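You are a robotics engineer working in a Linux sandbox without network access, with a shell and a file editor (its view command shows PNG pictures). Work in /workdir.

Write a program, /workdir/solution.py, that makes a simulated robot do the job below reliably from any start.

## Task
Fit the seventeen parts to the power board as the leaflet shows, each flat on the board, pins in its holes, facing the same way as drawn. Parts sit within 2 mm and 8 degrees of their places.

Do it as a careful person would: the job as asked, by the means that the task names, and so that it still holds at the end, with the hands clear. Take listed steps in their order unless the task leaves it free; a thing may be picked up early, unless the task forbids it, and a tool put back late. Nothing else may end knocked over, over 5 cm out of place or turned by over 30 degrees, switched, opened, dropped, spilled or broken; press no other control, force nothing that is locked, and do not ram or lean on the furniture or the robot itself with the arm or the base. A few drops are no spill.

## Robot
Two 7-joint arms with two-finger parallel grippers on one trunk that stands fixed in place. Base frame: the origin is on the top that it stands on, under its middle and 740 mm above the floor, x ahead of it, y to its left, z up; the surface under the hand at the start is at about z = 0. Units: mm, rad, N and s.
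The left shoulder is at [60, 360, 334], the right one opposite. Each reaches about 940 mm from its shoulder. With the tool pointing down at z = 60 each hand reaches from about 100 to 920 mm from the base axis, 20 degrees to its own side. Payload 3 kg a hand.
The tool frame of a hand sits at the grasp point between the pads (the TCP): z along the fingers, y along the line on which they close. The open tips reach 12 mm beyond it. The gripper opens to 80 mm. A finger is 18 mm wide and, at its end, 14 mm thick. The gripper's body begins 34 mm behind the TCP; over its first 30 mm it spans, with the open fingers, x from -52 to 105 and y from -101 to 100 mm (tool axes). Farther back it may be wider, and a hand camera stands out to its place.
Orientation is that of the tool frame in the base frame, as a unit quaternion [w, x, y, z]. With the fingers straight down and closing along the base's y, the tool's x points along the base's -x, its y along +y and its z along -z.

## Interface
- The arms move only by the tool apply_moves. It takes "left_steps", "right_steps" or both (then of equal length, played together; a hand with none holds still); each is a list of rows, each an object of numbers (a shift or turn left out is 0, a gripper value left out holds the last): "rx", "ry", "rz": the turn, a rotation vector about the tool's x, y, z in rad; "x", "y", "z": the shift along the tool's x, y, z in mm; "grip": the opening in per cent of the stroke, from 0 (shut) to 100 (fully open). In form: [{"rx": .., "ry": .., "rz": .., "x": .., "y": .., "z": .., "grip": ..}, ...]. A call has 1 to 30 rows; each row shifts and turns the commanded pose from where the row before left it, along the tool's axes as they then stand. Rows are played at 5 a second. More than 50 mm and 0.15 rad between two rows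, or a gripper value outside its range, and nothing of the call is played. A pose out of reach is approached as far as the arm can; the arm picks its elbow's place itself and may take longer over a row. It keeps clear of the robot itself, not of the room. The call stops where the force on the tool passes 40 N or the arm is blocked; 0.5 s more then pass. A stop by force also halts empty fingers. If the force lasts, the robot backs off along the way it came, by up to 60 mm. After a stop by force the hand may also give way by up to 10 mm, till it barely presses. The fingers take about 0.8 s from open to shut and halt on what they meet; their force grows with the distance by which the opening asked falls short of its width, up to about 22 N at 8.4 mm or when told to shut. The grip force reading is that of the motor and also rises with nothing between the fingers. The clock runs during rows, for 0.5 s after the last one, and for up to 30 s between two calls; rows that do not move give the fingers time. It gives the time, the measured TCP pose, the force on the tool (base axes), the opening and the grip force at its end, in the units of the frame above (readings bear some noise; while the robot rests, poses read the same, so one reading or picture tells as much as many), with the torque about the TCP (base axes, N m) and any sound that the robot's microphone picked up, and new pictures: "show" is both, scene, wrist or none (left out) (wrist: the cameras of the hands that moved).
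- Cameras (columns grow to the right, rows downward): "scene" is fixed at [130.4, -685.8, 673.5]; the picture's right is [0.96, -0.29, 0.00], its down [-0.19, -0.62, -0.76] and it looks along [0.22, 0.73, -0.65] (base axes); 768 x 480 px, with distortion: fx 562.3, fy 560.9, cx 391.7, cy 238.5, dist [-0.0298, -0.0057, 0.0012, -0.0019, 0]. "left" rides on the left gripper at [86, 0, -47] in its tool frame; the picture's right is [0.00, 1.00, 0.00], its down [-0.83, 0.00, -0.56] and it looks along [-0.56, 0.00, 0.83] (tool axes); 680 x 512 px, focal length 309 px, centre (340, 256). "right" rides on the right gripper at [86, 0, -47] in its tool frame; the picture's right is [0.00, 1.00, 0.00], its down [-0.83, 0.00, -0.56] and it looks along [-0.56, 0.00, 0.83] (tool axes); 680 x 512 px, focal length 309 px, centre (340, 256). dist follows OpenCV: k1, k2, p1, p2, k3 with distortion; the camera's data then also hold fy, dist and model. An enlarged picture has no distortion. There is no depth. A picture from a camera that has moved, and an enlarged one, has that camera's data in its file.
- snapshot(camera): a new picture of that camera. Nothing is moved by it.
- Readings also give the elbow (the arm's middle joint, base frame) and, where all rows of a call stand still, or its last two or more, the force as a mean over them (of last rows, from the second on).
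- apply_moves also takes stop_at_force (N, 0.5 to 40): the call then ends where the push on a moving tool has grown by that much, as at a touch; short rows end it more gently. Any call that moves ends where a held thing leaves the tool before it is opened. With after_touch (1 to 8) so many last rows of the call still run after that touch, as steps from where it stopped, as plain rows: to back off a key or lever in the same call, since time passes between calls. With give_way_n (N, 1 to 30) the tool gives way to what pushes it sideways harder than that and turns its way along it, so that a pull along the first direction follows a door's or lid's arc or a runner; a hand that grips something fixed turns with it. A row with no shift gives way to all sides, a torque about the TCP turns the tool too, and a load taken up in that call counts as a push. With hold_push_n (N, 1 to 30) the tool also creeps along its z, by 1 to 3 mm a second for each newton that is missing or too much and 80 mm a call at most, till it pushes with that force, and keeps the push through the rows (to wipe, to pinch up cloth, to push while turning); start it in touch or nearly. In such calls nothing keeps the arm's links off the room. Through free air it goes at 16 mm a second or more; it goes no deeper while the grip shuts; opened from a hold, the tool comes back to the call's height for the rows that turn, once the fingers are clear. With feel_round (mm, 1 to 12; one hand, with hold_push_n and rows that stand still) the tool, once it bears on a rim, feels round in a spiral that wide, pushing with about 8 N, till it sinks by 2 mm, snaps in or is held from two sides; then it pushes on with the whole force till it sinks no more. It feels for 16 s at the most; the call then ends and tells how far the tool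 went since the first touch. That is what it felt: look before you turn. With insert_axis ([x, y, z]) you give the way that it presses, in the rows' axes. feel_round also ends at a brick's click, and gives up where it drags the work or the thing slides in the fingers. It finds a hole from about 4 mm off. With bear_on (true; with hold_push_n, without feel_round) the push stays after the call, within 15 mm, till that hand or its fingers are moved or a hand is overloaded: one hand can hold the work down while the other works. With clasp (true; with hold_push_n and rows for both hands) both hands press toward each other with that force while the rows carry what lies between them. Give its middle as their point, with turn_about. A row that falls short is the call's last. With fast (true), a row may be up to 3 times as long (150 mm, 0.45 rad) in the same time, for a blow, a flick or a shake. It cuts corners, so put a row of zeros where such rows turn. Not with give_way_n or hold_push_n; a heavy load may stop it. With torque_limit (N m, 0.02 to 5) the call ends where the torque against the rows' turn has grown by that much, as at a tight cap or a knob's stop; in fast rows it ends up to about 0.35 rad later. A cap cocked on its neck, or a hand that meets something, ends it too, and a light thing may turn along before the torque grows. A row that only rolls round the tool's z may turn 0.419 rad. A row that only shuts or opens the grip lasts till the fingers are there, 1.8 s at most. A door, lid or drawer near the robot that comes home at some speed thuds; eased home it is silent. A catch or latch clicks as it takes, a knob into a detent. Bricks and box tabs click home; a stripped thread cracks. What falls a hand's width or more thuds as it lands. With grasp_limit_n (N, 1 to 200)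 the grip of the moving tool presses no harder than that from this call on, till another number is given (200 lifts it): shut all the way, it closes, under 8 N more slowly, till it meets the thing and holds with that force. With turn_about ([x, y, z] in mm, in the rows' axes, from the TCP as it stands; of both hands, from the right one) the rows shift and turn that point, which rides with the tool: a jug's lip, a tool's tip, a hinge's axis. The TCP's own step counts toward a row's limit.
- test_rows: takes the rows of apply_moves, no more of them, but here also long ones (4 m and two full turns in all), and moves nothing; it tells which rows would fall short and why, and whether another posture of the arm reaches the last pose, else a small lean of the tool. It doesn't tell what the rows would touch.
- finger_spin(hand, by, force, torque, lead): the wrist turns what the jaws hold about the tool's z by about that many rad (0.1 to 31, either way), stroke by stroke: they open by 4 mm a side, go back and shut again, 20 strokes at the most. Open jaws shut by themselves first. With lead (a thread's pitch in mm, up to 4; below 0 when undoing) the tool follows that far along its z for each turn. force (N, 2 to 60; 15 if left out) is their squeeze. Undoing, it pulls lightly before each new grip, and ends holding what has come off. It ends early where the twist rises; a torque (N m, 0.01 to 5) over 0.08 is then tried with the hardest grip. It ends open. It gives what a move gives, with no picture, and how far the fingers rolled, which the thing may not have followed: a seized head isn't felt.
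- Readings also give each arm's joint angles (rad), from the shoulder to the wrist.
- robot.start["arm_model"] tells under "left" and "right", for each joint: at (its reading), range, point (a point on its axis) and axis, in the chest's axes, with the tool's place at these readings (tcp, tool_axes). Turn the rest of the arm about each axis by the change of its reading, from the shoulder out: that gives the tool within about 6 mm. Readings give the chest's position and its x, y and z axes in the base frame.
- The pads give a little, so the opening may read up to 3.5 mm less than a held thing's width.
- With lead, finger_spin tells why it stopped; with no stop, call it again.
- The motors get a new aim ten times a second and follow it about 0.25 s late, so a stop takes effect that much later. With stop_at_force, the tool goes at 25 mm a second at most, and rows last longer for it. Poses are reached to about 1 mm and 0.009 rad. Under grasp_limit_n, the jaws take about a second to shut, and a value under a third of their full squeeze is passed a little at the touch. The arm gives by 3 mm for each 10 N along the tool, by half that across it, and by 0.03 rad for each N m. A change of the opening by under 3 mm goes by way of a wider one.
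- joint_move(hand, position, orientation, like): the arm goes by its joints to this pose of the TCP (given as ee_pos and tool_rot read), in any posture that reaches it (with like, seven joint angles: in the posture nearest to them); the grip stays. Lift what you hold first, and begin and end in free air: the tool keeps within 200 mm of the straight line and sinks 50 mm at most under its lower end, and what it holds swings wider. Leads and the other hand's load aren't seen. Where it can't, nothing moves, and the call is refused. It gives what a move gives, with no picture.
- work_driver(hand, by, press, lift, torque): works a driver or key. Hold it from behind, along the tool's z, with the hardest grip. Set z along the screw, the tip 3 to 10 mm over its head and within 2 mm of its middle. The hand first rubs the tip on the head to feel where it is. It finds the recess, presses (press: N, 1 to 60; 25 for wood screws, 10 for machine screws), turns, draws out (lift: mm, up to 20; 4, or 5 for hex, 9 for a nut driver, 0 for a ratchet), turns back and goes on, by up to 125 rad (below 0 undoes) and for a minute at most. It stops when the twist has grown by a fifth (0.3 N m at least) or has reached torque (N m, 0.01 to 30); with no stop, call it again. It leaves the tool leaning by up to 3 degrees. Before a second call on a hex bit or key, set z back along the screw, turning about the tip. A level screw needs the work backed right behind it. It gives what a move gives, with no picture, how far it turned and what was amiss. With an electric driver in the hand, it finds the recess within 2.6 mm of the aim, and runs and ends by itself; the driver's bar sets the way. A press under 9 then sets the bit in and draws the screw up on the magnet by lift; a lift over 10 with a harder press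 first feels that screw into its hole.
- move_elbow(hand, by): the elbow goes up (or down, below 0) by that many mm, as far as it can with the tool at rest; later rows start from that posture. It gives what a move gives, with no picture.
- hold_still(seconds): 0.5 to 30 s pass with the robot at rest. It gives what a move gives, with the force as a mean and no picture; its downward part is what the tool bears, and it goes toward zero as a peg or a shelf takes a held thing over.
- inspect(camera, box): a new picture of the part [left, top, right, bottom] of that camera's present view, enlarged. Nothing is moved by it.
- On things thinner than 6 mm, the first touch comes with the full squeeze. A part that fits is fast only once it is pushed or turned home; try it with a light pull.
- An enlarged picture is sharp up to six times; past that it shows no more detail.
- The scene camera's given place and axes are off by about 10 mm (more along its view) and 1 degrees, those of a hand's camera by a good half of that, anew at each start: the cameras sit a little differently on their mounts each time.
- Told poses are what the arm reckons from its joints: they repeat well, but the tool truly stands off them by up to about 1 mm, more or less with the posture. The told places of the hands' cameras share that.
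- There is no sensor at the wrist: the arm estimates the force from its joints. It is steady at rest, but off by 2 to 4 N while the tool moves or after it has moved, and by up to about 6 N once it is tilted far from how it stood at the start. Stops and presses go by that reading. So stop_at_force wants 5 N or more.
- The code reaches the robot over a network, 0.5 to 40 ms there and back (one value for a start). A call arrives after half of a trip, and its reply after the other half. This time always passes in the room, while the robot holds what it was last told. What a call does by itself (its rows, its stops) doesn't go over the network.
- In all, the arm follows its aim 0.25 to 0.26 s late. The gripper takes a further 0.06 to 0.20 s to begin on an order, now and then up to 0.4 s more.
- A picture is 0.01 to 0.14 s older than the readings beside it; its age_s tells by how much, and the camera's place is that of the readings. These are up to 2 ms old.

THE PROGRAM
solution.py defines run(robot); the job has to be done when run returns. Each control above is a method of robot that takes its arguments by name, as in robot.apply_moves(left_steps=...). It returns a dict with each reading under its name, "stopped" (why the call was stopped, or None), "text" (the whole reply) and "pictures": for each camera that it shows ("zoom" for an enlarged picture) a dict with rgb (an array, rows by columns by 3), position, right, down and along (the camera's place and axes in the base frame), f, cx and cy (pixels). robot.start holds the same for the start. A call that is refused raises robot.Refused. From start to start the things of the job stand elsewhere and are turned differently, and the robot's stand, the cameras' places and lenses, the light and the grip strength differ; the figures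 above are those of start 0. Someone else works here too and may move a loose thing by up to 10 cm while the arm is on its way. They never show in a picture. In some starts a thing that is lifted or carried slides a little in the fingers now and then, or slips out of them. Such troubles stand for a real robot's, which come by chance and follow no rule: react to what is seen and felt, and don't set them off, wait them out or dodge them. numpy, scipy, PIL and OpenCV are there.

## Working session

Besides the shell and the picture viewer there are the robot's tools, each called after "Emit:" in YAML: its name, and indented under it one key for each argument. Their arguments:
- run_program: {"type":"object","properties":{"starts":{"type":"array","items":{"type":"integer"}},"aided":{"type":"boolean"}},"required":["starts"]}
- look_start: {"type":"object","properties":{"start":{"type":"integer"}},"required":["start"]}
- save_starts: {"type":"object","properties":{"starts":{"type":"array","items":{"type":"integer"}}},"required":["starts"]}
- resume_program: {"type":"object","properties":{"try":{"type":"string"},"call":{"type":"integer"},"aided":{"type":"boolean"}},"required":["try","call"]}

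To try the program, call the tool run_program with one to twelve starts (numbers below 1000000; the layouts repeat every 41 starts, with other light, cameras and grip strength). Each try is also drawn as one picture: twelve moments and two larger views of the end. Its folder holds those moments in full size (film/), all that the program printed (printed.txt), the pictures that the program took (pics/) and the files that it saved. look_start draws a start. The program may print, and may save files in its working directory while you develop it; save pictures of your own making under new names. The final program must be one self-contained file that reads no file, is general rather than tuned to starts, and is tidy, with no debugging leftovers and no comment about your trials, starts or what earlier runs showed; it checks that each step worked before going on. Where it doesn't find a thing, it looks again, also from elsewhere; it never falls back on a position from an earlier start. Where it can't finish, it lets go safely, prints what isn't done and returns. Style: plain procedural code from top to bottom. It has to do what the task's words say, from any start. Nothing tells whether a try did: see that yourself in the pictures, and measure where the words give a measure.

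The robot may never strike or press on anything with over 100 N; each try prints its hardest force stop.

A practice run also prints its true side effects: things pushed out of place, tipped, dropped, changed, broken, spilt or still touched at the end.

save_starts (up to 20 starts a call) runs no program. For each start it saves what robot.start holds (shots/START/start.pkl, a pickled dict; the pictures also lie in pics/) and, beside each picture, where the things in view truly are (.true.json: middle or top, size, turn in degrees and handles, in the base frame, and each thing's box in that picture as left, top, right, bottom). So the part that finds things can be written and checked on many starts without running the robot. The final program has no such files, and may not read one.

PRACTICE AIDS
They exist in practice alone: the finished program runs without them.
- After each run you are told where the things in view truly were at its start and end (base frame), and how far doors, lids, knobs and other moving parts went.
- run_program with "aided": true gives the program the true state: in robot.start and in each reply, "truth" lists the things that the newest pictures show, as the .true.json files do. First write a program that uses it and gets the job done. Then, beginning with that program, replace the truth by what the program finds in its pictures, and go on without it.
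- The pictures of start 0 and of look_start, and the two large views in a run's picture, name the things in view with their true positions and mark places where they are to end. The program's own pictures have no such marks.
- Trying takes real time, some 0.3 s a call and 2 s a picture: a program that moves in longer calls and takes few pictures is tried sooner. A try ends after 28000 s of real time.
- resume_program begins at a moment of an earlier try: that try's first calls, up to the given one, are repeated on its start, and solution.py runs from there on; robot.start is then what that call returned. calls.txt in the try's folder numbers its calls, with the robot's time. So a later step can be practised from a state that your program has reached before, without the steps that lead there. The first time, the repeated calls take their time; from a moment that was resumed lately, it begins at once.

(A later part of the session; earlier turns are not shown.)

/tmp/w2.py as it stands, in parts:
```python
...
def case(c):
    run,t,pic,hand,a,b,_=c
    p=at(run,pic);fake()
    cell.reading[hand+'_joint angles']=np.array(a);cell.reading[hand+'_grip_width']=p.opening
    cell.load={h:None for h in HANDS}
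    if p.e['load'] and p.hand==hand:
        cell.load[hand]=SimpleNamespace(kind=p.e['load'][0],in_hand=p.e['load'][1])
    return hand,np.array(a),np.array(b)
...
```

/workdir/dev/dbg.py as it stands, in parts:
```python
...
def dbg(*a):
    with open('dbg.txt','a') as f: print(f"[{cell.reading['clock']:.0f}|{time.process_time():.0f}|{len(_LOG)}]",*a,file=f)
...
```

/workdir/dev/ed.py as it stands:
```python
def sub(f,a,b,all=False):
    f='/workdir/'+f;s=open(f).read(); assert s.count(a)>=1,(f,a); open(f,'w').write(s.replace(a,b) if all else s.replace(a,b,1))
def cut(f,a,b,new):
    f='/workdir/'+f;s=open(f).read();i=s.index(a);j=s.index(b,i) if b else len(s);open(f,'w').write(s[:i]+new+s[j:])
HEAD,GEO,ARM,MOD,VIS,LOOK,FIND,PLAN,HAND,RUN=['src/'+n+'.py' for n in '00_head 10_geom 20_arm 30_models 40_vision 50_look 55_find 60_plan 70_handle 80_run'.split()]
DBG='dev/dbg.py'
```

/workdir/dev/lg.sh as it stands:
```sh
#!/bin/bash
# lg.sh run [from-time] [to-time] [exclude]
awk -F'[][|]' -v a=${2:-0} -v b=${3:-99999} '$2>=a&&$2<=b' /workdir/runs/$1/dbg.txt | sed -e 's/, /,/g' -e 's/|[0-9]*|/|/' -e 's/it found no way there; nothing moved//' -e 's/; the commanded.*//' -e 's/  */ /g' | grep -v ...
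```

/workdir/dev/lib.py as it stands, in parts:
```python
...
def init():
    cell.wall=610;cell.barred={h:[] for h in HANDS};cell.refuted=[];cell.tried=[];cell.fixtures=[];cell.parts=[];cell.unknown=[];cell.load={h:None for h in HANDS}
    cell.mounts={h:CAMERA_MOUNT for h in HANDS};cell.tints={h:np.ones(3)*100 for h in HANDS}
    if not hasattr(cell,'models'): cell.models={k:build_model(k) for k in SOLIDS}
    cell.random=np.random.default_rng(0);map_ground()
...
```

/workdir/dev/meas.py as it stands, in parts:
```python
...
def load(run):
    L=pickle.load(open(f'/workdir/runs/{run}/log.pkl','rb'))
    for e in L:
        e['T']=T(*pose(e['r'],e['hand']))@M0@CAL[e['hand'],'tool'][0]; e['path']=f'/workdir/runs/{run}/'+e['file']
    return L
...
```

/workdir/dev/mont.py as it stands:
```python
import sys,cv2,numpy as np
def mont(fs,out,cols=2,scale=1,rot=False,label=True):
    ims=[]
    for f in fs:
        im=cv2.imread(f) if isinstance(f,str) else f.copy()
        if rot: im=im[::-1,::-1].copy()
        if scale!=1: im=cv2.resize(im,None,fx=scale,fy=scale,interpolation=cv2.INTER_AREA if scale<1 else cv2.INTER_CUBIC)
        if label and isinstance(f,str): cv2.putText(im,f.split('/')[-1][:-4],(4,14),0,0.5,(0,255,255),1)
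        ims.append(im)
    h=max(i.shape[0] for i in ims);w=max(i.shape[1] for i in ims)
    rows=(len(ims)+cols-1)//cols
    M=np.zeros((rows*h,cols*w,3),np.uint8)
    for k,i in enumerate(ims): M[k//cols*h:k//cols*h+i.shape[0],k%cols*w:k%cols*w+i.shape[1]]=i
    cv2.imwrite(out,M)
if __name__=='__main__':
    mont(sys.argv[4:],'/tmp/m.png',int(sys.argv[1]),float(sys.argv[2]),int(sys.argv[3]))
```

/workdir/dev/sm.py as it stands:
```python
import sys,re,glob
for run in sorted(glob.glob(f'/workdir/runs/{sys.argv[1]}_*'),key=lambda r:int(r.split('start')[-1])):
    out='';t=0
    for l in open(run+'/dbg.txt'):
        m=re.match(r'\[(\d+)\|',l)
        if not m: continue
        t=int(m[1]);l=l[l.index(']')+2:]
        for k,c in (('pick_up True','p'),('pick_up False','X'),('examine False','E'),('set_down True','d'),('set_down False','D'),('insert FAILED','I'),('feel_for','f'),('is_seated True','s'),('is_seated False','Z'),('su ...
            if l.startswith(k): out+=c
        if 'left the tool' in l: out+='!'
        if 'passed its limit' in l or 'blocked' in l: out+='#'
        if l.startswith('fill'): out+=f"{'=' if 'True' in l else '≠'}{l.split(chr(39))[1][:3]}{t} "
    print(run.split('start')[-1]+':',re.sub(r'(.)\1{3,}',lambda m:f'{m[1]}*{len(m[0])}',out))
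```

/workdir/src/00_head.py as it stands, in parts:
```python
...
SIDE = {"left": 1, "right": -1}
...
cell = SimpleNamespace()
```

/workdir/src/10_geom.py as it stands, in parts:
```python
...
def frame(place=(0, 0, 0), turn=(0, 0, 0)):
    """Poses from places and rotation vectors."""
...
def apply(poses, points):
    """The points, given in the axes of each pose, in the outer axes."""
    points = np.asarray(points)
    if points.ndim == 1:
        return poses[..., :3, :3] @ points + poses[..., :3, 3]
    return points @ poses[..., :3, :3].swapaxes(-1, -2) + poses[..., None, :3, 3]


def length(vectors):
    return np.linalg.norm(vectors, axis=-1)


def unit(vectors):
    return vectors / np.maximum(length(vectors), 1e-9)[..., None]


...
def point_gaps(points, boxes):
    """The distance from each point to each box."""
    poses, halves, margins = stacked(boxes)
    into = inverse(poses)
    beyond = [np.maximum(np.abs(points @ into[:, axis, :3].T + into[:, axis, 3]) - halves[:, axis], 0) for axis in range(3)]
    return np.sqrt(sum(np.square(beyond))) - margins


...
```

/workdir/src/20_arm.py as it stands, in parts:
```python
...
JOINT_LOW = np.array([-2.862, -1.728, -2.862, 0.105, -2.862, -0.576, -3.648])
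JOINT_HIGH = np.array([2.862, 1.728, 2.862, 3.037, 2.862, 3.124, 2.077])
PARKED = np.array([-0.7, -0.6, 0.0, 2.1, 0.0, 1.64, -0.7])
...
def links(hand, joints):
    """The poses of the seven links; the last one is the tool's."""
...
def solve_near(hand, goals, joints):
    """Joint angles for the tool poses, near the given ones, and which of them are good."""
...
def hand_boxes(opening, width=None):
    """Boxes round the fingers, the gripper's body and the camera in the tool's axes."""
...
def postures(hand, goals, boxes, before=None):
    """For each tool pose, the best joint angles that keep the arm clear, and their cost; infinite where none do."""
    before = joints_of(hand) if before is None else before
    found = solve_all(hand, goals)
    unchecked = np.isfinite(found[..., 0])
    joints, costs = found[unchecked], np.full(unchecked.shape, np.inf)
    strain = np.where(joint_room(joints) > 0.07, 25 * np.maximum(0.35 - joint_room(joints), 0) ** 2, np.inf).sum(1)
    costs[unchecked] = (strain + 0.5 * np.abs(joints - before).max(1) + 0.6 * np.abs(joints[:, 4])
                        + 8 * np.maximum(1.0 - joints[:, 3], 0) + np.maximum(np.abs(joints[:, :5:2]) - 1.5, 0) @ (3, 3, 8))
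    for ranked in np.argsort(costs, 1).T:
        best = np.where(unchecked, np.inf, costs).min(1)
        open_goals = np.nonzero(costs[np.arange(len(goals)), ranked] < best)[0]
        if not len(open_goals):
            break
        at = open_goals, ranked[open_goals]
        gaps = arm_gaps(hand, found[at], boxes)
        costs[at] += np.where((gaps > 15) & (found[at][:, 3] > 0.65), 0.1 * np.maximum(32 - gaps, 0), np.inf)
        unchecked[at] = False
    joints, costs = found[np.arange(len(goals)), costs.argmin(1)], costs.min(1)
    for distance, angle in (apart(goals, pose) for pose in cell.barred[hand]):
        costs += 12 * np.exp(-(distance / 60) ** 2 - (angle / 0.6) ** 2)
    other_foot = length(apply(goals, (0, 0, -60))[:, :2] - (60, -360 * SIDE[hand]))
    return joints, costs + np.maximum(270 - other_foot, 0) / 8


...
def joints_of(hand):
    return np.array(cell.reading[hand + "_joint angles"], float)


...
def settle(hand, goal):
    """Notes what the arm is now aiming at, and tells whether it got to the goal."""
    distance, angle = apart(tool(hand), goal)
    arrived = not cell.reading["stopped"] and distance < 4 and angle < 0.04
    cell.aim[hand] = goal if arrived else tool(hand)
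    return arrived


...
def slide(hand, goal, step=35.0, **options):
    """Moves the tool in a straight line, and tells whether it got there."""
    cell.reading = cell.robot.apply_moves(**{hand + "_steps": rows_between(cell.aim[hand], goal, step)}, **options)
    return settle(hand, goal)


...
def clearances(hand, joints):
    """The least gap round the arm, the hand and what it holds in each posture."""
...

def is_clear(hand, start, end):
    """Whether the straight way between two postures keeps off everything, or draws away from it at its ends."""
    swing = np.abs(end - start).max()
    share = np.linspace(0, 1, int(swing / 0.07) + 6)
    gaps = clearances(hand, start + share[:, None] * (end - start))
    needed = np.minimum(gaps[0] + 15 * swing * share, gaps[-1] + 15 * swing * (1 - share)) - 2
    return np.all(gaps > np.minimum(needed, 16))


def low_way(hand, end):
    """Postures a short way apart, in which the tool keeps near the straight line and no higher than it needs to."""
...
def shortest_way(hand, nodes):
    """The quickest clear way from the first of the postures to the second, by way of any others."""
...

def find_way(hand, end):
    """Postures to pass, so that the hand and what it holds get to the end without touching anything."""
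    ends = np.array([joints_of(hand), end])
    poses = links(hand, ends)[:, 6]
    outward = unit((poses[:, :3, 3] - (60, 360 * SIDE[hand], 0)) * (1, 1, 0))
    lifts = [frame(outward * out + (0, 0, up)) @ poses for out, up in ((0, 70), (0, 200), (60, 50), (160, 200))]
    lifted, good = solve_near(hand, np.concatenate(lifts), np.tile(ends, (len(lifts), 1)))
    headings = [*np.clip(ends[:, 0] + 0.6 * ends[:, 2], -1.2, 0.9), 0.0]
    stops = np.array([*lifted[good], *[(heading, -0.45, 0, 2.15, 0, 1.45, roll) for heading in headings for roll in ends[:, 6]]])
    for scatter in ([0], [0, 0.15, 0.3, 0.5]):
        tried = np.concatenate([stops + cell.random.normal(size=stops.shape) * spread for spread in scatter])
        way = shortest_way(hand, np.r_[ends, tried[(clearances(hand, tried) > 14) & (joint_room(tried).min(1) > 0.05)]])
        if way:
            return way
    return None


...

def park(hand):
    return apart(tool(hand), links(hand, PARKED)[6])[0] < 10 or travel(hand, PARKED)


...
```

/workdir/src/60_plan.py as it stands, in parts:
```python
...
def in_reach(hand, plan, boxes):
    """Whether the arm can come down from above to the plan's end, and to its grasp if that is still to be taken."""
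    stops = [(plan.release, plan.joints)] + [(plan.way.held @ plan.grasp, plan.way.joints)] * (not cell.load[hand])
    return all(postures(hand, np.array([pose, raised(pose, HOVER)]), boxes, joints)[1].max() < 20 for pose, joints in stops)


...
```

Emit:
resume_program:
  try: "022_start1"
  call: 1028
  aided: true

```text
start 1: the program ran to its end; ended at 1332 s after 12 calls; force stops 3, the hardest at 50 N; side effects: none; picture: runs/023_start1/film.png
truly, at the start (base frame, mm): heat sink middle [304.0, 472.0, 7.0], turned -177.0 degrees; heat sink middle [146.0, 67.0, 7.0], turned 51.0 degrees; transformer middle [248.0, 441.0, 18.0], turned 84.0 degrees; striped relay middle [361.0, 231.0, 11.0], turned -137.0 degrees; striped relay middle [187.0, 230.0, 8.0], turned -103.0 degrees; striped relay middle [361.0, 331.0, 11.0], turned -114.0 degrees; terminal block middle [152.0, 191.0, 7.0], turned -95.0 degrees; terminal block middle [376.0, 294.0, 11.0], turned -69.0 degrees; can capacitor middle [149.0, -253.0, 11.0], turned -114.0 degrees; can capacitor middle [378.0, -98.0, 11.0], turned 94.0 degrees; ring choke middle [387.0, -223.0, 15.0], turned -61.0 degrees; film capacitor middle [285.0, -332.0, 6.0], turned -118.0 degrees; film capacitor middle [121.0, -10.0, 6.0], turned 64.0 degrees; round buzzer middle [150.0, -212.0, 8.0], turned -110.0 degrees; wide white socket middle [387.0, 35.0, 9.0], turned 47.0 degrees; small red socket middle [158.0, -69.0, 5.0], turned -107.0 degrees
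truly, at the end (base frame, mm): heat sink middle [146.0, 67.0, 7.0], turned 51.0 degrees; striped relay middle [262.0, 124.0, 30.0], turned -90.0 degrees; striped relay middle [262.0, 86.0, 30.0], turned -91.0 degrees; striped relay middle [262.0, 162.0, 30.0], turned -90.0 degrees; terminal block middle [200.0, 85.0, 31.0], turned -84.0 degrees; terminal block middle [213.0, 124.0, 30.0], turned -91.0 degrees; terminal block middle [303.0, -240.0, 25.0], turned 88.0 degrees; can capacitor middle [275.0, -92.0, 19.0], turned 99.0 degrees; can capacitor middle [372.0, -109.0, 11.0], turned 95.0 degrees; ring choke middle [262.0, 48.0, 35.0], turned -90.0 degrees; film capacitor middle [217.0, 48.0, 32.0], turned 90.0 degrees; film capacitor middle [214.0, -3.0, 30.0], turned 171.0 degrees; round buzzer middle [265.0, 12.0, 28.0], turned -88.0 degrees; wide white socket middle [211.0, -26.0, 33.0], turned 92.0 degrees; small red socket middle [150.0, -1.0, 5.0], turned -97.0 degrees; pink kitting pad middle [270.0, -187.0, 9.0], turned -91.0 degrees
swing True [1.08, 0.21, -0.01, 2.59, -0.03, 0.34, 1.5] [1.19, 0.04, -0.0, 2.42, 0.0, 0.69, 1.58] got [1.13, 0.04, 0.06, 2.42, -0.0, 0.69, 1.59] [241.4 -94.7 195.8] [0.2, 0.6, -2.3] 1.5 [18. 30. 30. 30. 30. 30. 30. 30. 30.] [ 86.  98. 111. 124. 137. 151. 166. 181. 196.]
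swing True [1.13, 0.04, 0.06, 2.42, -0.0, 0.69, 1.59] [0.97, 0.41, -0.0, 2.19, 0.0, 0.54, 1.36] got [0.97, 0.41, -0.01, 2.19, 0.01, 0.54, 1.35] [378.3 -99.1  96. ] [-0.4, -0.7, -0.1] 1.6 [30. 30. 30. 30. 30. 30. 30. 30. 30.] [196. 186. 174. 163. 150. 137. 124. 110.  96.]
swing True [0.97, 0.41, -0.01, 2.19, 0.01, 0.54, 1.35] [1.04, 0.92, -0.18, 0.82, -0.02, 1.98, -0.3] got [1.01, 0.92, -0.13, 0.82, -0.06, 1.98, -0.28] [ 466.6 -153.2  262.6] [-0.2, -0.2, -1.3] 3.1 [30. 30. 30. 30. 21. 28. 30. 30. 30.] [ 96. 108. 122. 140. 161. 184. 209. 235. 262.]
swing False [1.01, 0.92, -0.13, 0.82, -0.06, 1.98, -0.28] [1.03, 1.11, -0.16, 0.99, 0.0, 1.62, -0.26] got [1.0, 1.06, -0.1, 0.92, -0.06, 1.75, -0.25] [ 469.8 -158.8  121.7] [-1.4, 1.8, 0.5] 1.2 [30. 30. 30. 30. 30. 30. 30. 30. 30.] [263. 237. 212. 187. 162. 137. 112.  87.  62.]
swing True [1.0, 1.06, -0.1, 0.92, -0.06, 1.75, -0.25] [1.24, 0.7, -0.31, 1.74, 0.0, 0.95, -0.73] got [1.23, 0.7, -0.3, 1.74, 0.0, 0.95, -0.73] [ 437.6 -133.2   79.5] [1.6, 0.2, -0.5] 2.1 [30. 30. 30. 30. 30. 30. 30. 30. 30.] [122. 114. 106. 100.  94.  89.  85.  82.  79.]
swing True [1.23, 0.7, -0.3, 1.74, 0.0, 0.95, -0.73] [1.06, 0.37, -0.0, 2.31, 0.0, 0.46, -0.64] got [1.02, 0.37, 0.03, 2.31, -0.02, 0.46, -0.63] [317.8 -96.4  84.9] [1.0, 1.4, -1.0] 3.3 [30. 30. 30. 30. 30. 30. 30. 30. 30.] [80. 77. 76. 76. 76. 78. 80. 82. 85.]
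swing True [1.02, 0.37, 0.03, 2.31, -0.02, 0.46, -0.63] [1.04, 0.54, -0.0, 2.01, 0.0, 0.59, -2.23] got [0.99, 0.54, 0.04, 2.01, -0.04, 0.6, -2.2] [ 367.  -159.6   83.5] [-0.7, 0.7, -1.6] 4.0 [30. 30. 30. 30. 30. 30. 30. 30. 30.] [85. 85. 85. 85. 85. 84. 84. 84. 84.]
1332 6 5
```

```bash
cd /workdir; cat runs/023_start1/dbg.txt | cut -c1-300; ls runs/023_start1/film; python3 - <<'E'
exec(open('/workdir/dev/lib.py').read())
print(links('left',[1.0, 1.06, -0.1, 0.92, -0.06, 1.75, -0.25])[:,:3,3]);print(links('left',[1.0, 1.06, -0.1, 0.92, -0.06, 1.75, -0.25])[6])
fs=sorted(glob.glob('runs/023_start1/film/*'))
mont([cv2.imread(f) for f in fs[4:8]],'/tmp/m.png',2) if 0 else cv2.imwrite('/tmp/m.png',np.vstack([np.hstack([cv2.resize(cv2.imread(f),(640,400)) for f in fs[i:i+2]]) for i in (4,6)]))
E
```

```text
[1316|1|1] find_pad l -188 [4.6, 4.7, 0.0, -0.0, 0.0, -1.1]
[1321|2|2] STOPPED 1052 joint_move stopped (left hand): the force on the tool passed its limit at 40 N (the readings are from after the stop); the commanded pose is now the measured one
[1332|6|5] examine True l can ca[374, -109, 11]t91y95 q0.75 l19 moved [12.0, 43.0] ERR[-0.3, -0.6, -0.0]t1y0
00_0s.png
01_35s.png
02_84s.png
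03_162s.png
04_228s.png
05_320s.png
06_490s.png
07_674s.png
08_831s.png
09_971s.png
10_1193s.png
11_1332s.png
[[  60.    360.    334.  ]
 [  60.    360.    334.  ]
 [ 208.94  128.04  488.48]
 [ 237.56   98.72  416.87]
 [ 466.77 -211.04  340.89]
 [ 466.77 -211.04  340.89]
 [ 469.21 -158.78  122.04]]
[[  -0.31    0.93   -0.21  469.21]
 [   0.76    0.38    0.53 -158.78]
 [   0.57    0.     -0.82  122.04]
 [   0.      0.      0.      1.  ]]
```

View /tmp/m.png

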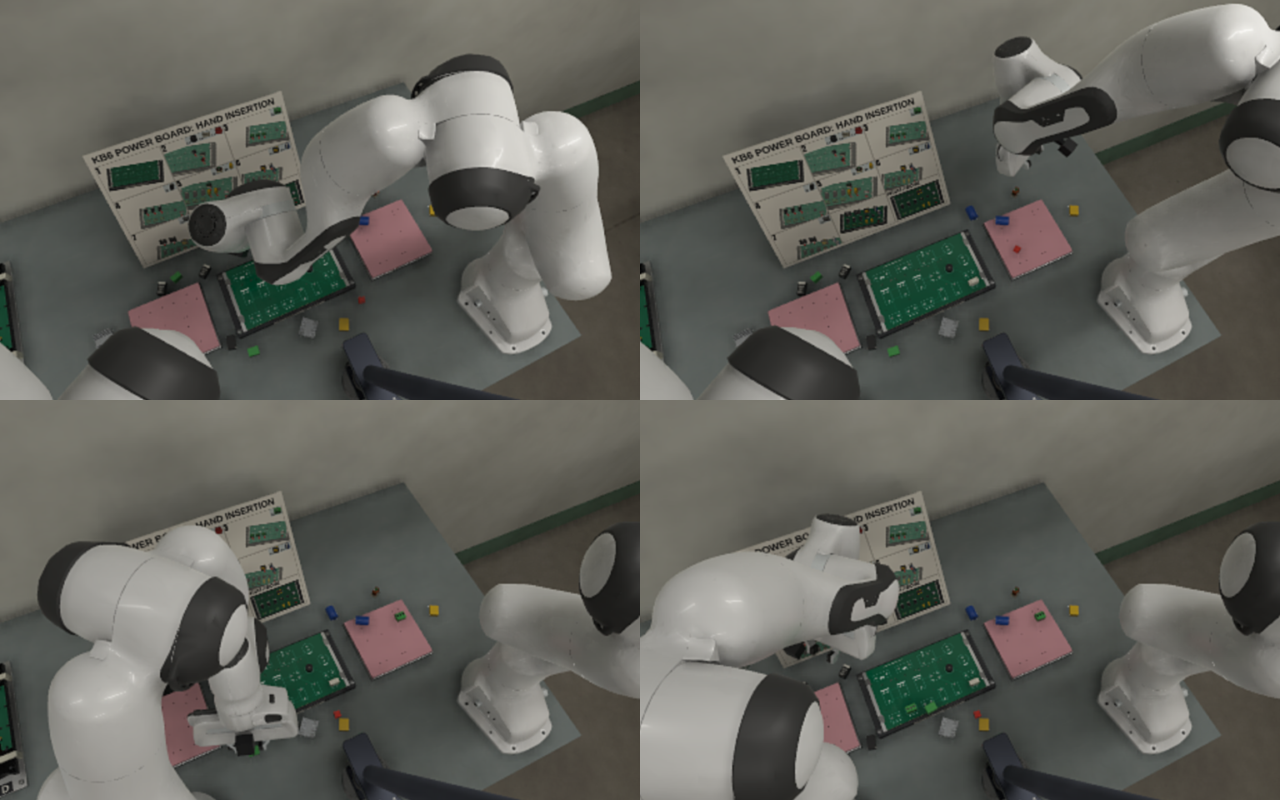

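```bash
cd /workdir; ls /tmp/parts*.pkl | wc -l; time python3 dev/t6.py worst | cut -c1-200; cat > /tmp/e.py <<'E'
exec(open('/workdir/dev/ed.py').read())
sub(ARM,'''    costs[unchecked] = (strain + 0.5 * np.abs(joints - before).max(1) + 0.6 * np.abs(joints[:, 4])
                        + 8 * np.maximum(1.0 - joints[:, 3], 0) + np.maximum(np.abs(joints[:, :5:2]) - 1.5, 0) @ (3, 3, 8))
''','''    costs[unchecked] = (strain + 0.5 * np.abs(joints - before).max(1) + 0.6 * np.abs(joints[:, 4])
                        + 8 * np.maximum(1.15 - joints[:, 3], 0) + np.maximum(np.abs(joints[:, :5:2]) - 1.5, 0) @ (3, 12, 60))
''')
E
python3 /tmp/e.py; python3 dev/t6.py worst | cut -c1-200
```

```text
12
0 terminal [203. 419.   6.] t91 ['r None', 'l lay2 c21.4 w23/26 t-11,0>-11'] 1.1s
1 terminal [161. 467.   7.] t89 ['r None', 'l lay2 c22.2 w22/22 t-15,-1>-15'] 0.8s
1 can capa [ 147. -251.   11.] t90 ['l lay2 c26.3 w37/37 t45,-0>-34', 'r lay2 c21.0 w37/37 t45,-0>-34'] 1.4s
3 red sock [ 190. -318.    5.] t91 ['l lay2 c27.5 w14/18 t-22,0>-22', 'r lay2 c24.1 w14/18 t-22,0>-22'] 0.7s
4 can capa [ 104. -173.   12.] t94 ['l lay2 c24.0 w22/22 t-6,20>-11', 'r lay2 c23.6 w37/37 t-7,4>-7'] 2.3s
6 terminal [207. 324.   6.] t90 ['r lay2 c24.9 w22/22 t35,-0>34', 'l lay2 c21.6 w22/22 t39,-0>38'] 0.8s
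9 film cap [ 216. -308.    6.] t93 ['l lay2 c24.6 w25/25 t31,-3>34', 'r lay2 c21.6 w25/25 t35,-3>38'] 1.1s
11 transfor [ 194. -336.   17.] t90 ['l lay2 c25.4 w25/25 t-18,-0>-19', 'r lay2 c21.2 w25/25 t-18,-0>-19'] 0.7s
11 can capa [ 165. -422.   11.] t89 ['l None', 'r lay2 c26.2 w22/29 t-22,-6>-23'] 2.6s
204 128 0.573505419142106
0 terminal [203. 419.   6.] t91 ['r None', 'l lay2 c22.0 w23/30 t33,-8>34'] 1.9s
1 terminal [161. 467.   7.] t89 ['r None', 'l lay2 c21.1 w23/30 t33,8>34'] 2.3s
1 relay    [186. 227.   8.] t91 ['r lay2 c22.0 w29/29 t-27,-0>-26', 'l None'] 7.7s
1 can capa [ 147. -251.   11.] t90 ['l lay2 c26.3 w37/37 t45,-0>-34', 'r lay2 c21.0 w37/37 t45,-0>-34'] 1.5s
2 terminal [240. 288.   9.] t108 ['r lay2 c22.4 w23/27 t-11,0>-11', 'l lay2 c24.2 w23/30 t22,16>23'] 4.2s
2 heat sin [194. 238.   7.] t90 ['r lay2 c23.6 w42/42 t26,0>26', 'l lay2 c22.3 w42/50 t34,-0>34'] 1.1s
3 red sock [ 190. -318.    5.] t91 ['l lay2 c27.5 w14/18 t-22,0>-22', 'r None'] 2.0s
4 white so [  92. -226.    7.] t179 ['l lay2 c28.2 w22/24 t-22,-0>48'] 0.3s
4 can capa [ 104. -173.   12.] t94 ['l lay2 c24.0 w22/22 t-6,20>-11', 'r lay2 c21.8 w37/40 t33,-8>34'] 5.3s
6 red sock [ 187. -333.    5.] t90 ['l lay2 c27.1 w14/17 t-22,0>-22', 'r None'] 1.9s
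6 terminal [207. 324.   6.] t90 ['r lay2 c24.9 w22/22 t35,-0>34', 'l lay2 c21.6 w22/22 t39,-0>38'] 0.9s
9 film cap [ 216. -308.    6.] t93 ['l lay2 c24.6 w25/25 t31,-3>34', 'r lay2 c21.6 w25/25 t35,-3>38'] 1.0s
11 transfor [ 194. -336.   17.] t90 ['l lay2 c25.4 w25/25 t-18,-0>-19', 'r None'] 4.3s
11 can capa [ 165. -422.   11.] t89 ['l None', 'r None'] 4.1s
204 126 0.711694012669956
real	1m6.161s
user	2m4.311s
sys	0m0.956s
```

```bash
cd /workdir; cat > /tmp/w4.py <<'E'
exec(open('/workdir/dev/lib.py').read())
import re
init();seen=set()
for f in sorted(glob.glob('/workdir/runs/0*/dbg.txt')):
    run=f.split('/')[-2]
    for l in open(f):
        m=re.match(r'\[(\d+)\|\d+\|(\d+)\] REFUSED \d+ joint_move (.*?) (left|right) (\[.*?\]) (\[.*?\]) (.*)',l)
        if m and run>'012':
            a,b=np.array(eval(m[5])),np.array(eval(m[6]));h=m[4]
            if np.abs(a-b).max()<.7 and (run,tuple(b.round(1))) not in seen:
                seen.add((run,tuple(b.round(1))))
                out=[]
                for j in (a,b):
                    L=links(h,j);T=L[6];R=[(T@p,hf,mg) for p,hf,mg in hand_boxes(30)]
                    # gap of the hand to the own column, upper arm, forearm
                    col=np.linspace((60,360*SIDE[h],0),L[0,:3,3],12);up=np.linspace(L[1,:3,3],L[2,:3,3],12);fo=apply(L[4],np.linspace((0,0,-384),(0,0,-60),12))
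                    out.append([int(point_gaps(c,R).min()) for c in (col,up,fo)]+[int(length(col-L[5,:3,3]).min()),int(length(col-apply(L[5],np.array([-88.,0,0]))).min())])
                print(run,m[1],h[0],m[3][:25],a.tolist(),b.tolist(),out)
E
python3 /tmp/w4.py | sed 's/, /,/g' | cut -c1-220
```

```text
012_start1 224 l it found no way there; no [1.3,-0.75,-2.1,2.88,-2.41,-0.14,-2.66] [1.2,-0.79,-1.76,2.94,-2.18,0.28,-2.48] [[113,159,109,237,198],[166,195,112,235,220]]
012_start1 224 l it found no way there; no [1.3,-0.75,-2.1,2.88,-2.41,-0.14,-2.66] [1.22,-0.64,-1.96,2.91,-2.35,-0.23,-2.63] [[113,159,109,237,198],[112,144,106,238,197]]
012_start1 420 l it found no way there; no [0.15,-1.0,-0.61,2.87,-0.39,1.77,0.44] [0.39,-1.24,-1.0,2.85,-0.55,2.01,0.61] [[112,112,96,266,297],[105,105,75,273,288]]
012_start1 427 l it found no way there; no [1.46,-0.75,-1.38,2.88,-0.64,1.14,0.84] [1.68,-1.19,-1.85,2.93,-1.16,1.32,1.16] [[170,191,94,263,327],[128,197,81,235,281]]
012_start1 427 l it found no way there; no [1.46,-0.75,-1.38,2.88,-0.64,1.14,0.84] [2.08,-0.85,-1.63,2.95,-1.25,1.09,0.57] [[170,191,94,263,327],[143,215,108,237,285]]
014_start0 511 l it found no way there; no [-0.48,0.15,0.35,2.63,1.89,0.1,-2.0] [-0.64,0.35,0.58,2.79,2.49,-0.36,-2.62] [[276,307,103,342,329],[80,188,102,275,210]]
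014_start0 566 l it found no way there; no [-0.14,0.17,0.22,2.62,1.92,0.02,-2.12] [-0.2,0.38,0.47,2.78,2.54,-0.48,-2.8] [[274,301,103,344,327],[84,169,99,274,211]]
014_start0 785 l it found no way there; no [-0.12,0.11,0.69,2.8,1.9,0.12,-1.75] [-0.39,0.36,0.86,2.81,2.49,-0.36,-2.21] [[198,265,103,286,273],[70,189,99,273,207]]
014_start0 799 l it found no way there; no [-0.02,0.17,0.45,2.84,1.88,0.02,-1.94] [-0.13,0.29,0.71,2.84,2.5,-0.34,-2.6] [[164,240,102,268,254],[69,175,103,263,197]]
014_start1 141 r it found no way there; no [-0.14,0.38,0.29,2.71,-2.38,-0.24,-3.03] [-0.12,0.53,0.18,2.71,-2.73,-0.49,-3.4] [[131,199,109,298,244],[83,181,99,276,213]]
014_start1 499 l it found no way there; no [-0.81,0.19,0.43,2.61,1.87,0.04,-2.0] [-1.12,0.4,0.62,2.76,2.51,-0.43,-2.62] [[277,312,102,347,334],[77,192,100,283,218]]
014_start1 1000 l it found no way there; no [-0.06,0.25,1.4,2.81,2.43,-0.38,-2.18] [0.22,0.29,0.99,2.78,2.46,-0.38,-2.45] [[109,193,98,284,220],[100,198,100,289,224]]
014_start1 1294 r it found no way there; no [-1.94,0.62,0.9,2.88,-2.53,-0.33,-2.74] [-1.79,0.88,0.59,2.8,-2.46,-0.17,-3.04] [[80,125,104,233,184],[80,176,111,212,185]]
014_start11 594 r it found no way there; no [0.41,-0.14,-0.78,2.92,-1.31,0.46,0.52] [0.96,0.27,-1.21,2.87,-1.72,0.02,0.82] [[214,252,116,250,293],[176,234,107,261,257]]
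014_start11 820 r it found no way there; no [-0.89,0.24,0.19,2.6,-1.84,0.04,-2.59] [-1.13,0.47,0.47,2.76,-2.5,-0.42,-2.88] [[261,297,112,348,338],[93,154,102,272,218]]
014_start11 856 r it found no way there; no [-0.68,0.24,0.07,2.8,-2.05,-0.16,0.64] [-1.01,0.31,0.5,2.82,-2.48,-0.32,0.39] [[149,203,106,276,248],[93,147,105,266,207]]
014_start3 222 l it found no way there; no [1.17,0.6,0.05,1.85,-0.69,0.83,0.59] [1.18,0.53,0.13,2.01,-1.08,0.98,-0.02] [[520,515,112,554,633],[475,488,126,516,579]]
014_start3 302 r it found no way there; no [0.06,0.18,-0.15,2.66,-1.88,0.06,-0.35] [0.1,0.39,-0.31,2.82,-2.52,-0.41,-0.42] [[236,274,115,331,317],[85,168,101,255,194]]
014_start3 347 r it found no way there; no [-0.76,0.58,1.14,2.7,2.46,-0.5,-1.68] [-0.75,0.58,0.95,2.79,2.52,-0.46,-1.92] [[123,183,94,313,245],[79,167,95,272,203]]
014_start3 397 r it found no way there; no [-0.51,0.21,1.4,2.84,2.46,-0.34,-2.12] [-0.27,0.41,0.78,2.77,2.5,-0.41,-2.33] [[98,183,99,274,209],[74,198,98,283,216]]
014_start3 421 l it found no way there; no [0.42,0.2,0.26,2.0,-0.08,0.85,-0.69] [0.87,0.84,0.5,1.85,-0.13,0.24,-0.7] [[507,480,107,520,607],[559,518,111,543,627]]
014_start3 485 r it found no way there; no [-0.94,0.24,1.28,2.78,2.46,-0.37,-2.69] [-0.25,0.4,0.78,2.77,2.5,-0.4,-2.32] [[125,186,102,293,228],[76,199,98,284,217]]
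014_start3 1144 l it found no way there; no [-0.14,0.24,1.38,2.8,2.46,-0.38,-1.87] [0.1,0.28,1.05,2.8,2.48,-0.37,-2.23] [[120,178,97,287,222],[93,193,99,283,217]]
014_start4 345 l it found no way there; no [0.99,-0.16,0.14,2.2,0.08,0.92,-0.34] [1.16,0.13,0.21,2.26,0.14,0.38,-0.32] [[423,423,120,468,552],[473,477,121,452,538]]
014_start4 1168 r it found no way there; no [0.72,0.18,-1.05,2.86,-2.46,-0.25,-1.27] [0.48,-0.08,-0.92,2.88,-1.77,0.17,-0.72] [[136,176,100,264,201],[187,217,110,263,265]]
014_start4 1217 l it found no way there; no [0.93,0.82,0.34,1.76,-0.53,-0.16,-3.05] [0.99,0.97,0.29,1.7,-0.39,-0.24,-3.2] [[610,520,112,565,622],[609,516,109,560,621]]
014_start5 613 l it found no way there; no [0.2,0.16,0.61,2.62,1.87,0.09,-1.58] [-0.03,0.37,0.91,2.77,2.49,-0.37,-2.09] [[280,328,103,345,334],[92,196,98,289,221]]
014_start5 727 l it found no way there; no [-0.07,0.37,0.42,2.77,2.51,-0.49,-2.88] [0.17,0.16,0.31,2.62,1.88,-0.01,-2.42] [[94,166,99,278,217],[264,289,108,345,330]]
014_start6 141 l it found no way there; no [-0.97,0.55,1.01,2.68,2.49,-0.51,-1.95] [-0.74,0.46,0.73,2.75,2.52,-0.47,-2.45] [[120,200,94,316,248],[68,189,97,286,219]]
014_start6 1014 r it found no way there; no [0.47,0.18,0.23,2.66,1.88,0.06,0.38] [0.37,0.4,0.36,2.82,2.51,-0.41,0.37] [[236,274,115,331,317],[81,164,101,254,194]]
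014_start6 1028 r it found no way there; no [0.02,0.18,-0.24,2.65,-1.89,0.06,-0.28] [0.05,0.39,-0.36,2.82,-2.51,-0.41,-0.36] [[239,276,116,334,320],[82,164,102,255,195]]
014_start6 1191 l it found no way there; no [-0.88,0.22,1.14,2.78,2.47,-0.33,-2.77] [-0.94,0.41,1.08,2.78,2.49,-0.38,-2.29] [[128,185,104,293,227],[87,198,99,287,219]]
014_start6 1346 l it found no way there; no [0.11,0.18,0.35,2.61,1.91,0.04,-2.45] [-0.02,0.39,0.57,2.77,2.51,-0.43,-2.61] [[265,293,109,347,331],[75,189,100,279,214]]
014_start6 1373 l it found no way there; no [-0.52,0.22,1.14,2.79,2.48,-0.33,-1.81] [-0.03,0.31,0.71,2.78,2.5,-0.38,-2.36] [[125,179,98,289,223],[84,197,99,284,218]]
014_start7 558 l it found no way there; no [0.34,0.16,0.65,2.64,1.88,0.1,-1.55] [0.12,0.37,0.92,2.8,2.49,-0.36,-2.1] [[271,322,103,339,327],[79,189,98,278,211]]
014_start7 820 r it found no way there; no [0.0,0.23,0.97,2.79,2.44,-0.29,-2.54] [0.44,0.34,0.77,2.76,2.47,-0.32,-2.18] [[114,199,103,287,223],[98,210,99,291,225]]
014_start7 934 r it found no way there; no [1.52,0.33,-0.68,2.74,-2.53,-0.35,-0.64] [1.37,0.13,-0.51,2.59,-1.9,0.1,-1.29] [[149,209,101,297,228],[316,328,102,355,343]]
014_start8 507 l it found no way there; no [0.82,0.42,-1.16,2.81,-2.37,-0.39,1.64] [1.18,0.29,-1.32,2.88,-2.06,-0.24,1.6] [[114,173,97,278,217],[122,210,100,258,223]]
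014_start9 415 l it found no way there; no [0.66,0.16,0.29,2.63,1.89,0.06,-2.6] [0.56,0.36,0.43,2.79,2.51,-0.41,-2.78] [[255,285,112,341,328],[88,173,102,272,208]]
014_start9 523 l it found no way there; no [0.73,0.4,0.52,2.69,2.46,-0.48,-2.8] [0.4,0.45,0.76,2.7,2.52,-0.49,-2.43] [[124,198,99,307,245],[92,199,96,306,238]]
014_start9 1259 r it found no way there; no [-0.79,0.26,1.12,2.75,2.42,-0.36,-2.66] [-0.64,0.33,1.01,2.77,2.46,-0.36,-2.3] [[135,198,102,302,239],[102,205,99,292,226]]
014_start9 1270 r it found no way there; no [-0.79,0.26,1.13,2.75,2.42,-0.36,-2.65] [-0.27,0.34,0.78,2.82,2.49,-0.34,-2.31] [[135,199,102,302,239],[67,189,100,269,203]]
015_start123 51 r it found no way there; no [0.36,-0.12,-1.67,2.95,-0.04,1.02,0.01] [-0.21,-0.71,-1.29,2.94,-0.45,1.43,0.46] [[112,170,125,236,295],[111,128,106,244,294]]
022_start0 663 l it found no way there; no [-1.1,0.46,1.26,2.78,2.0,-0.48,-3.49] [-0.92,0.23,0.94,2.62,1.5,0.0,-2.84] [[146,190,99,291,255],[286,310,115,345,360]]
022_start1 384 l it found no way there; no [-1.36,0.42,0.92,2.85,2.26,-0.47,0.86] [-1.05,0.16,0.69,2.7,1.71,-0.03,0.22] [[112,184,96,257,208],[238,269,115,319,318]]
022_start1 509 l it found no way there; no [1.09,0.27,-0.22,2.59,-2.13,-0.3,0.13] [1.27,0.12,-0.28,2.58,-1.52,-0.07,0.23] [[214,249,107,350,307],[304,318,113,358,370]]
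022_start1 869 l it found no way there; no [0.48,0.08,0.37,2.58,2.08,-0.33,-2.62] [-0.15,-0.28,0.55,2.51,1.59,-0.11,-2.18] [[256,267,103,358,317],[340,340,103,379,383]]
022_start1 1933 l it found no way there; no [1.32,0.4,-1.24,2.7,-2.21,-0.48,0.04] [1.08,0.16,-0.83,2.7,-1.59,-0.11,-0.61] [[158,191,100,319,267],[247,272,108,319,326]]
022_start3 863 l it found no way there; no [0.15,0.36,1.0,2.88,2.25,-0.44,0.89] [0.26,0.04,0.83,2.75,1.69,0.0,0.46] [[114,178,97,251,202],[231,254,113,305,307]]
022_start3 863 l it found no way there; no [0.15,0.36,1.0,2.88,2.25,-0.44,0.89] [0.25,0.04,0.79,2.63,1.72,-0.17,0.74] [[114,178,97,251,202],[277,286,105,343,336]]
```

```bash
cd /workdir; cat > /tmp/e.py <<'E'
exec(open('/workdir/dev/ed.py').read())
cut(ARM,'''    costs[unchecked] = (strain''','''    for ranked in''','''    # The arm is sure to find its way only while the shoulder and the wrist are not turned over.
    overturn = np.minimum(np.maximum(np.abs(joints[:, :5:2]) - 1.5, 0) * (3, 10, 50), 13).sum(1)
    costs[unchecked] = (strain + overturn + 0.5 * np.abs(joints - before).max(1) + 0.6 * np.abs(joints[:, 4])
                        + 8 * np.maximum(1.15 - joints[:, 3], 0))
''')
cut(ARM,'''def find_way(''','''def park(''','''def explore(hand, ends):
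    """Postures that lead from one end to the other, found by growing a tree of short clear legs from each."""
    trees, least = [[[end]] for end in ends], min(*clearances(hand, ends), 16) - 3
    low, high = np.min([*ends, PARKED], 0) - 0.7, np.max([*ends, PARKED], 0) + 0.7
    for _ in range(3000):
        own, other = sorted(trees, key=len)
        aim = np.clip(cell.random.uniform(low, high), JOINT_LOW + 0.07, JOINT_HIGH - 0.07)
        route = min(own, key=lambda route: length(route[-1] - aim))
        step = route[-1] + cell.random.uniform(0.1, 0.4) * unit((aim - route[-1]) * cell.random.random(7) ** 2)
        if clearances(hand, [step])[0] > least and is_clear(hand, route[-1], step):
            own.append(route + [step])
            meeting = min(other, key=lambda route: length(route[-1] - step))
            if is_clear(hand, step, meeting[-1]):
                return own[-1][1:] + meeting[1:]
    return []


def find_way(hand, end):
    """Postures to pass, so that the hand and what it holds get to the end without touching anything."""
    ends = np.array([joints_of(hand), end])
    poses = links(hand, ends)[:, 6]
    outward = unit((poses[:, :3, 3] - (60, 360 * SIDE[hand], 0)) * (1, 1, 0))
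    lifts = [frame(outward * out + (0, 0, up)) @ poses for out, up in ((0, 70), (0, 200), (60, 50), (160, 200))]
    lifted, good = solve_near(hand, np.concatenate(lifts), np.tile(ends, (len(lifts), 1)))
    headings = [*np.clip(ends[:, 0] + 0.6 * ends[:, 2], -1.2, 0.9), 0.0]
    stops = np.array([*lifted[good], *[(heading, -0.45, 0, 2.15, 0, 1.45, roll) for heading in headings for roll in ends[:, 6]]])
    stops = stops[(clearances(hand, stops) > 14) & (stops[:, 3] > 1)]
    return shortest_way(hand, np.r_[ends, stops]) or shortest_way(hand, np.array([*ends, *explore(hand, ends)]))


def swing_to(hand, end):
    """Goes straight to a posture by the joints, in stages where the tool would stray far from a straight line."""
    share = np.linspace(0, 1, 9)[:, None]
    joints = joints_of(hand) + share * (end - joints_of(hand))
    poses = links(hand, joints)[:, 6]
    path = poses[:, :3, 3]
    strays = length(path - path[0] - share * (path[-1] - path[0])).max() > 160
    if not strays and path[:, 2].min() > min(path[0, 2], path[-1, 2]) - 35:
        x, y, z, w = Rotation.from_matrix(poses[-1, :3, :3]).as_quat().tolist()
        try:
            cell.reading = cell.robot.joint_move(hand=hand, position=path[-1].tolist(), orientation=[w, x, y, z],
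                                                 like=end.tolist())
            return settle(hand, poses[-1])
        except cell.robot.Refused:
            if np.abs(end - joints[0]).max() < 0.7:
                return slide(hand, poses[-1], 20)
    return swing_to(hand, joints[4]) and is_clear(hand, joints_of(hand), end, 6) and swing_to(hand, end)


def travel(hand, end):
    """Takes the arm to a posture through free air, low and slowly if it holds a part; tells whether it got there."""
    for _ in range(2):
        way = cell.load[hand] and low_way(hand, end) or find_way(hand, end)
        if way and all(is_clear(hand, joints_of(hand), posture, 6) and swing_to(hand, posture) for posture in way):
            return True
        if way and cell.reading["stopped"]:
            return False
    cell.barred[hand].append(links(hand, end)[6])
    return False


''')
sub(ARM,'''def is_clear(hand, start, end):''','''def is_clear(hand, start, end, slack=0.0):''')
sub(ARM,'''np.all(gaps > np.minimum(needed, 16))''','''np.all(gaps > np.minimum(needed, 16) - slack)''')
sub(PLAN,"[1].max() < 20 for","[1].max() < 32 for")
E
python3 /tmp/e.py; grep -n -A3 "for ranked in" src/20_arm.py | head -8; grep -n "def park" src/20_arm.py; cat > /tmp/w3.py <<'E'
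exec(open('/tmp/w2.py').read().split("if __name__")[0])
seen=set()
for c in C:
    if (c[0],c[1]) in seen: continue
    seen.add((c[0],c[1]))
    hand,a,b=case(c);t0=time.time();w=find_way(hand,b)
    print(c[:4],w and len(w),w and links(hand,np.array(w))[:,6,2,3].max().round(),f'{time.time()-t0:.1f}s',end=' | ')
E
python3 /tmp/w3.py | sed "s/022_start//g; s/'//g"
```

```text
151:    for ranked in np.argsort(costs, 1).T:
152-        best = np.where(unchecked, np.inf, costs).min(1)
153-        open_goals = np.nonzero(costs[np.arange(len(goals)), ranked] < best)[0]
154-        if not len(open_goals):
329:def park(hand):
(0, 465, 99, left) 3 266.0 0.2s | (0, 519, 110, left) 2 335.0 0.4s | (0, 538, 115, left) 2 181.0 0.2s | (0, 686, 144, left) 3 156.0 0.1s | (0, 687, 144, left) 3 157.0 0.2s | (0, 721, 155, left) 3 137.0 0.2s | (0, 790, 174, left) 3 150.0 0.2s | (1, 159, 40, right) 3 104.0 0.1s | (1, 384, 81, left) 4 105.0 0.5s | (1, 485, 99, left) 3 126.0 0.2s | (1, 506, 103, left) 3 152.0 0.1s | (1, 866, 178, left) 3 271.0 0.3s | (1, 1902, 351, left) 2 113.0 0.2s | (1, 1933, 358, left) 3 315.0 0.4s | (2, 842, 187, right) 4 274.0 0.6s | (3, 254, 53, right) 3 145.0 0.4s | (3, 863, 172, left) 2 85.0 0.1s | (4, 220, 48, left) 3 348.0 0.1s | (4, 293, 62, right) 3 133.0 0.1s | (4, 301, 65, right) 2 86.0 0.1s | (4, 1202, 233, right) 3 134.0 0.1s | (4, 1598, 291, right) 3 145.0 0.2s | (4, 1663, 301, left) None None 5.0s | (4, 1673, 302, left) None None 3.1s | (4, 1682, 303, left) None None 8.5s | (4, 1919, 349, left) None None 2.5s | (4, 1926, 351, left) None None 1.8s | (4, 2182, 398, left) 3 294.0 0.2s | 
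```

```bash
cd /workdir; python3 dev/sm.py 022 | cut -c1-900; dev/lg.sh 022_start1 1360 1560 'XXX' 170 | head -70
```

```text
0: Vpsps=buz176 pdpdps=whi297 pdpfs=red370 pdps=ter450 wXpRR#DRdpwIRs=ter538 w*19pRdpsps=ter653 pRRIswXwXps=rel713 wXps=rel757 XwXXXpdpRZ=rel938 ps=cho973 pdps=fil1052 pdps=fil1123 pRs=tra1163 ps=can1207 pdps=can1270 pRs=hea1318 Rpdps=hea1405 s*10Zs*6ps=ter1461 s*17
1: VpRdwXps=buz198 pdps=whi286 pdps=red356 pRRDwDR*5dpsps=ter470 wXpwDwDRRRDR*4dps=ter565 pdpsps=ter671 Xps=rel718 ps=rel749 R#XXpwDwDRRDdpZ=rel932 hXhXps=cho996 pZXXps=fil1140 ps=fil1189 ps=tra1226 pffhIfsps=can1341 ##pdpffIffIffIffIffIffIpfs=can1760 pdpIfs=hea1861 pswXRRpRRRIRRRIwIRRspRRs=hea1987 Zs*16psps=fil2066 s*12ZZsss
2: Vps=buz154 pRRs=whi202 ps=red249 pRdpsps=ter363 pdps=ter432 pRdpsps=ter536 ps=rel568 ps=rel608 pRs=rel652 ps=cho687 ps=fil719 pdps=fil783 ps=tra817 pwIRsps=can882 pdps=can948 pdps=hea1024 pRdps=hea1101 s*17
3: VpdNps=buz199 pdwXpRs=whi294 NpdNNNpdXEps=red465 Xpdps=ter554 pdpfs=ter644 pdpfsXpRRs=ter773 Xpfs=rel824 XpwIRRIRRIRsXpffIfs=rel980 pffIfs=rel1054 pfs=cho1096 ps=fil1145 pRs=fil1184 ps=tra1224 ps=can1259 pdpffZps=can1437 ps=hea1483 pffIffZEEVEVE≠hea1885 s*11ZEs*4EEVE*5
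4: Vpdps=buz210 wXpRs=whi267 wXwXpdpsps=red418 Xpdps=ter520 pdpspRs=ter622 pdpdpdpdpdpdpdpdpdpdpdpd≠ter986 ps=rel1011 ps=rel1046 ps=rel1083 XpR*4fs=cho1156 pdpwIwIsps=fil1251 pRs=fil1292 XXpffIffIffIdps=tra1544 pwDwDwDwDwDwDpdwwwpdpffIfs=can1804 ps=can1840 ps=hea1878 EwXwXpdps=hea1989 s*16pdpdpdpdpdwXp
6: Vpfhspdps=buz253 pdpffIs=whi369 ps=red401 pdpZ=ter466 pdps=ter544 pdpsps=ter647 ps=rel683 pRs=rel723 pdps=rel799 pdpZ=cho874 pdps=fil942 ps=fil988 ps=tra1018 Xpdps=can1109 Xpdpsps=can1223 ps=hea1267 ps=hea1307 s*12Zs*4
[1369|283] pick_up True #1059 lay2 c14.8 w22/22 t-4,0>-4 q[0.74] w20.8
[1369|284] measure_hold [] [0.1,0.0,0.2,0.0,0.3,0.0] ERR[-0.4,-0.4,-1.1]t-0y-0
[1369|284] plan_end lay2 c14.3 w21/21 t-4,0>-4
[1377|284] set_down True can ca[324,-252,29]t90y90
[1377|284] -- move 1074 can ca[324,-252,29]t90y90
[1391|289] examine True l can ca[324,-252,29]t89y90 q0.65 l4 moved [0.0,56.0] ERR[-0.4,-0.1,-0.1]t-1y-0
[1402|290] pick_up True #1084 BOARD c5.8 w22/22 t-41,0>49 l-0 q[0.52] w21.0
[1402|291] measure_hold [] [-0.1,-0.0,-0.0,-4.5,0.0,4.0] ERR[-1.0,0.2,-0.8]t-1y1
[1402|291] plan_end BOARD c3.5 w22/22 t-41,-6>49 l-0
[1410|292] fit_holes 4 [-0.2 -0.2 -0.2]
[1410|293] measure_hold [] [-0.1,-0.0,-0.1,-6.0,-0.1,5.3] ERR[-0.8,-0.4,0.3]t-1y76
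[1414|293] touch_down [-0.4 -0. 6.2] F[-2.0,-0.5,1.5] stop
[1431|293] feel_for_holes [-0.9 2.8 0.1] F[-2.8,-0.7,6.2] 
[1432|294] measure_hold [] [0.0,0.0,-0.0,4.5,-0.1,-4.0] ERR[-1.0,-0.1,-0.5]t0y82
[1435|294] touch_down [-0. 0.3 6.3] F[0.4,0.2,1.0] stop
[1452|294] feel_for_holes [0.4 2.4 0.1] F[-3.4,-0.6,5.7] 
[1454|294] insert FAILED
[1454|295] measure_hold [] [-0.0,0.0,-0.0,0.0,-0.2,-0.0] ERR[-0.1,0.1,-0.4]t-0y82
[1454|295] plan_end BOARD c6.1 w22/22 t-40,-8>49 l-0
[1455|296] fit_holes 4 [-0.5 -0.3 -0.4]
[1455|297] measure_hold [] [-0.1,-0.0,-0.0,-4.5,-0.1,3.9] ERR[-0.6,-0.2,-0.1]t0y77
[1458|297] touch_down [-0.3 -0.5 6.4] F[-0.5,-0.1,0.3] stop
[1476|297] feel_for_holes [-2.8 0.8 0.1] F[-0.8,-3.5,5.2] 
[1477|298] measure_hold [] [0.0,0.0,-0.0,0.0,-0.1,0.0] ERR[-1.0,0.4,-0.4]t0y76
[1480|298] touch_down [-1.2 -0.1 6.5] F[-1.4,0.6,-0.1] stop
[1497|298] feel_for_holes [-2.7 -0.2 -0.2] F[0.9,-2.3,9.5] 
[1499|298] insert FAILED
[1499|299] measure_hold [] [0.0,0.0,-0.0,0.0,-0.1,0.0] ERR[-0.6,0.4,0.1]t0y77
[1499|299] plan_end PAD c9.9 w21/21 t-39,-14>49 l-0
[1502|300] fit_holes 10 [ 0.8 -0.7 -0.3]
[1502|301] measure_hold [] [-0.1,-0.0,0.1,0.0,0.0,0.0] ERR[-0.7,-0.0,0.0]t0y76
[1506|301] touch_down [ 0.3 -0.5 5.8] F[-1.3,-0.3,2.0] stop
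[1523|301] feel_for_holes [ 0.7 3.2 -0.2] F[-5.4,-1.2,6.5] 
[1524|302] measure_hold [] [-0.0,0.0,0.0,0.0,-0.0,0.0] ERR[-0.9,-0.1,-0.1]t0y76
[1528|302] touch_down [0.7 2.1 5.8] F[-0.7,0.3,0.0] stop
[1545|302] feel_for_holes [ 0.7 3.1 -0.5] F[-3.1,0.7,6.2] 
[1546|302] insert FAILED
[1548|304] measure_hold [] [0.0,0.0,-0.0,0.0,-0.0,0.0] ERR[-0.8,-0.3,0.1]t0y74
[1548|304] plan_end PAD c10.6 w21/21 t-39,-14>49 l-0
[1553|305] fit_holes 5 [-0.1 -0.7 -1.2]
[1553|306] measure_hold [] [-0.1,0.0,0.1,0.0,0.1,0.0] ERR[-0.6,-0.3,-0.8]t0y76
[1557|306] touch_down [ 0.3 -0.9 6.4] F[-1.4,0.4,0.6] stop
```

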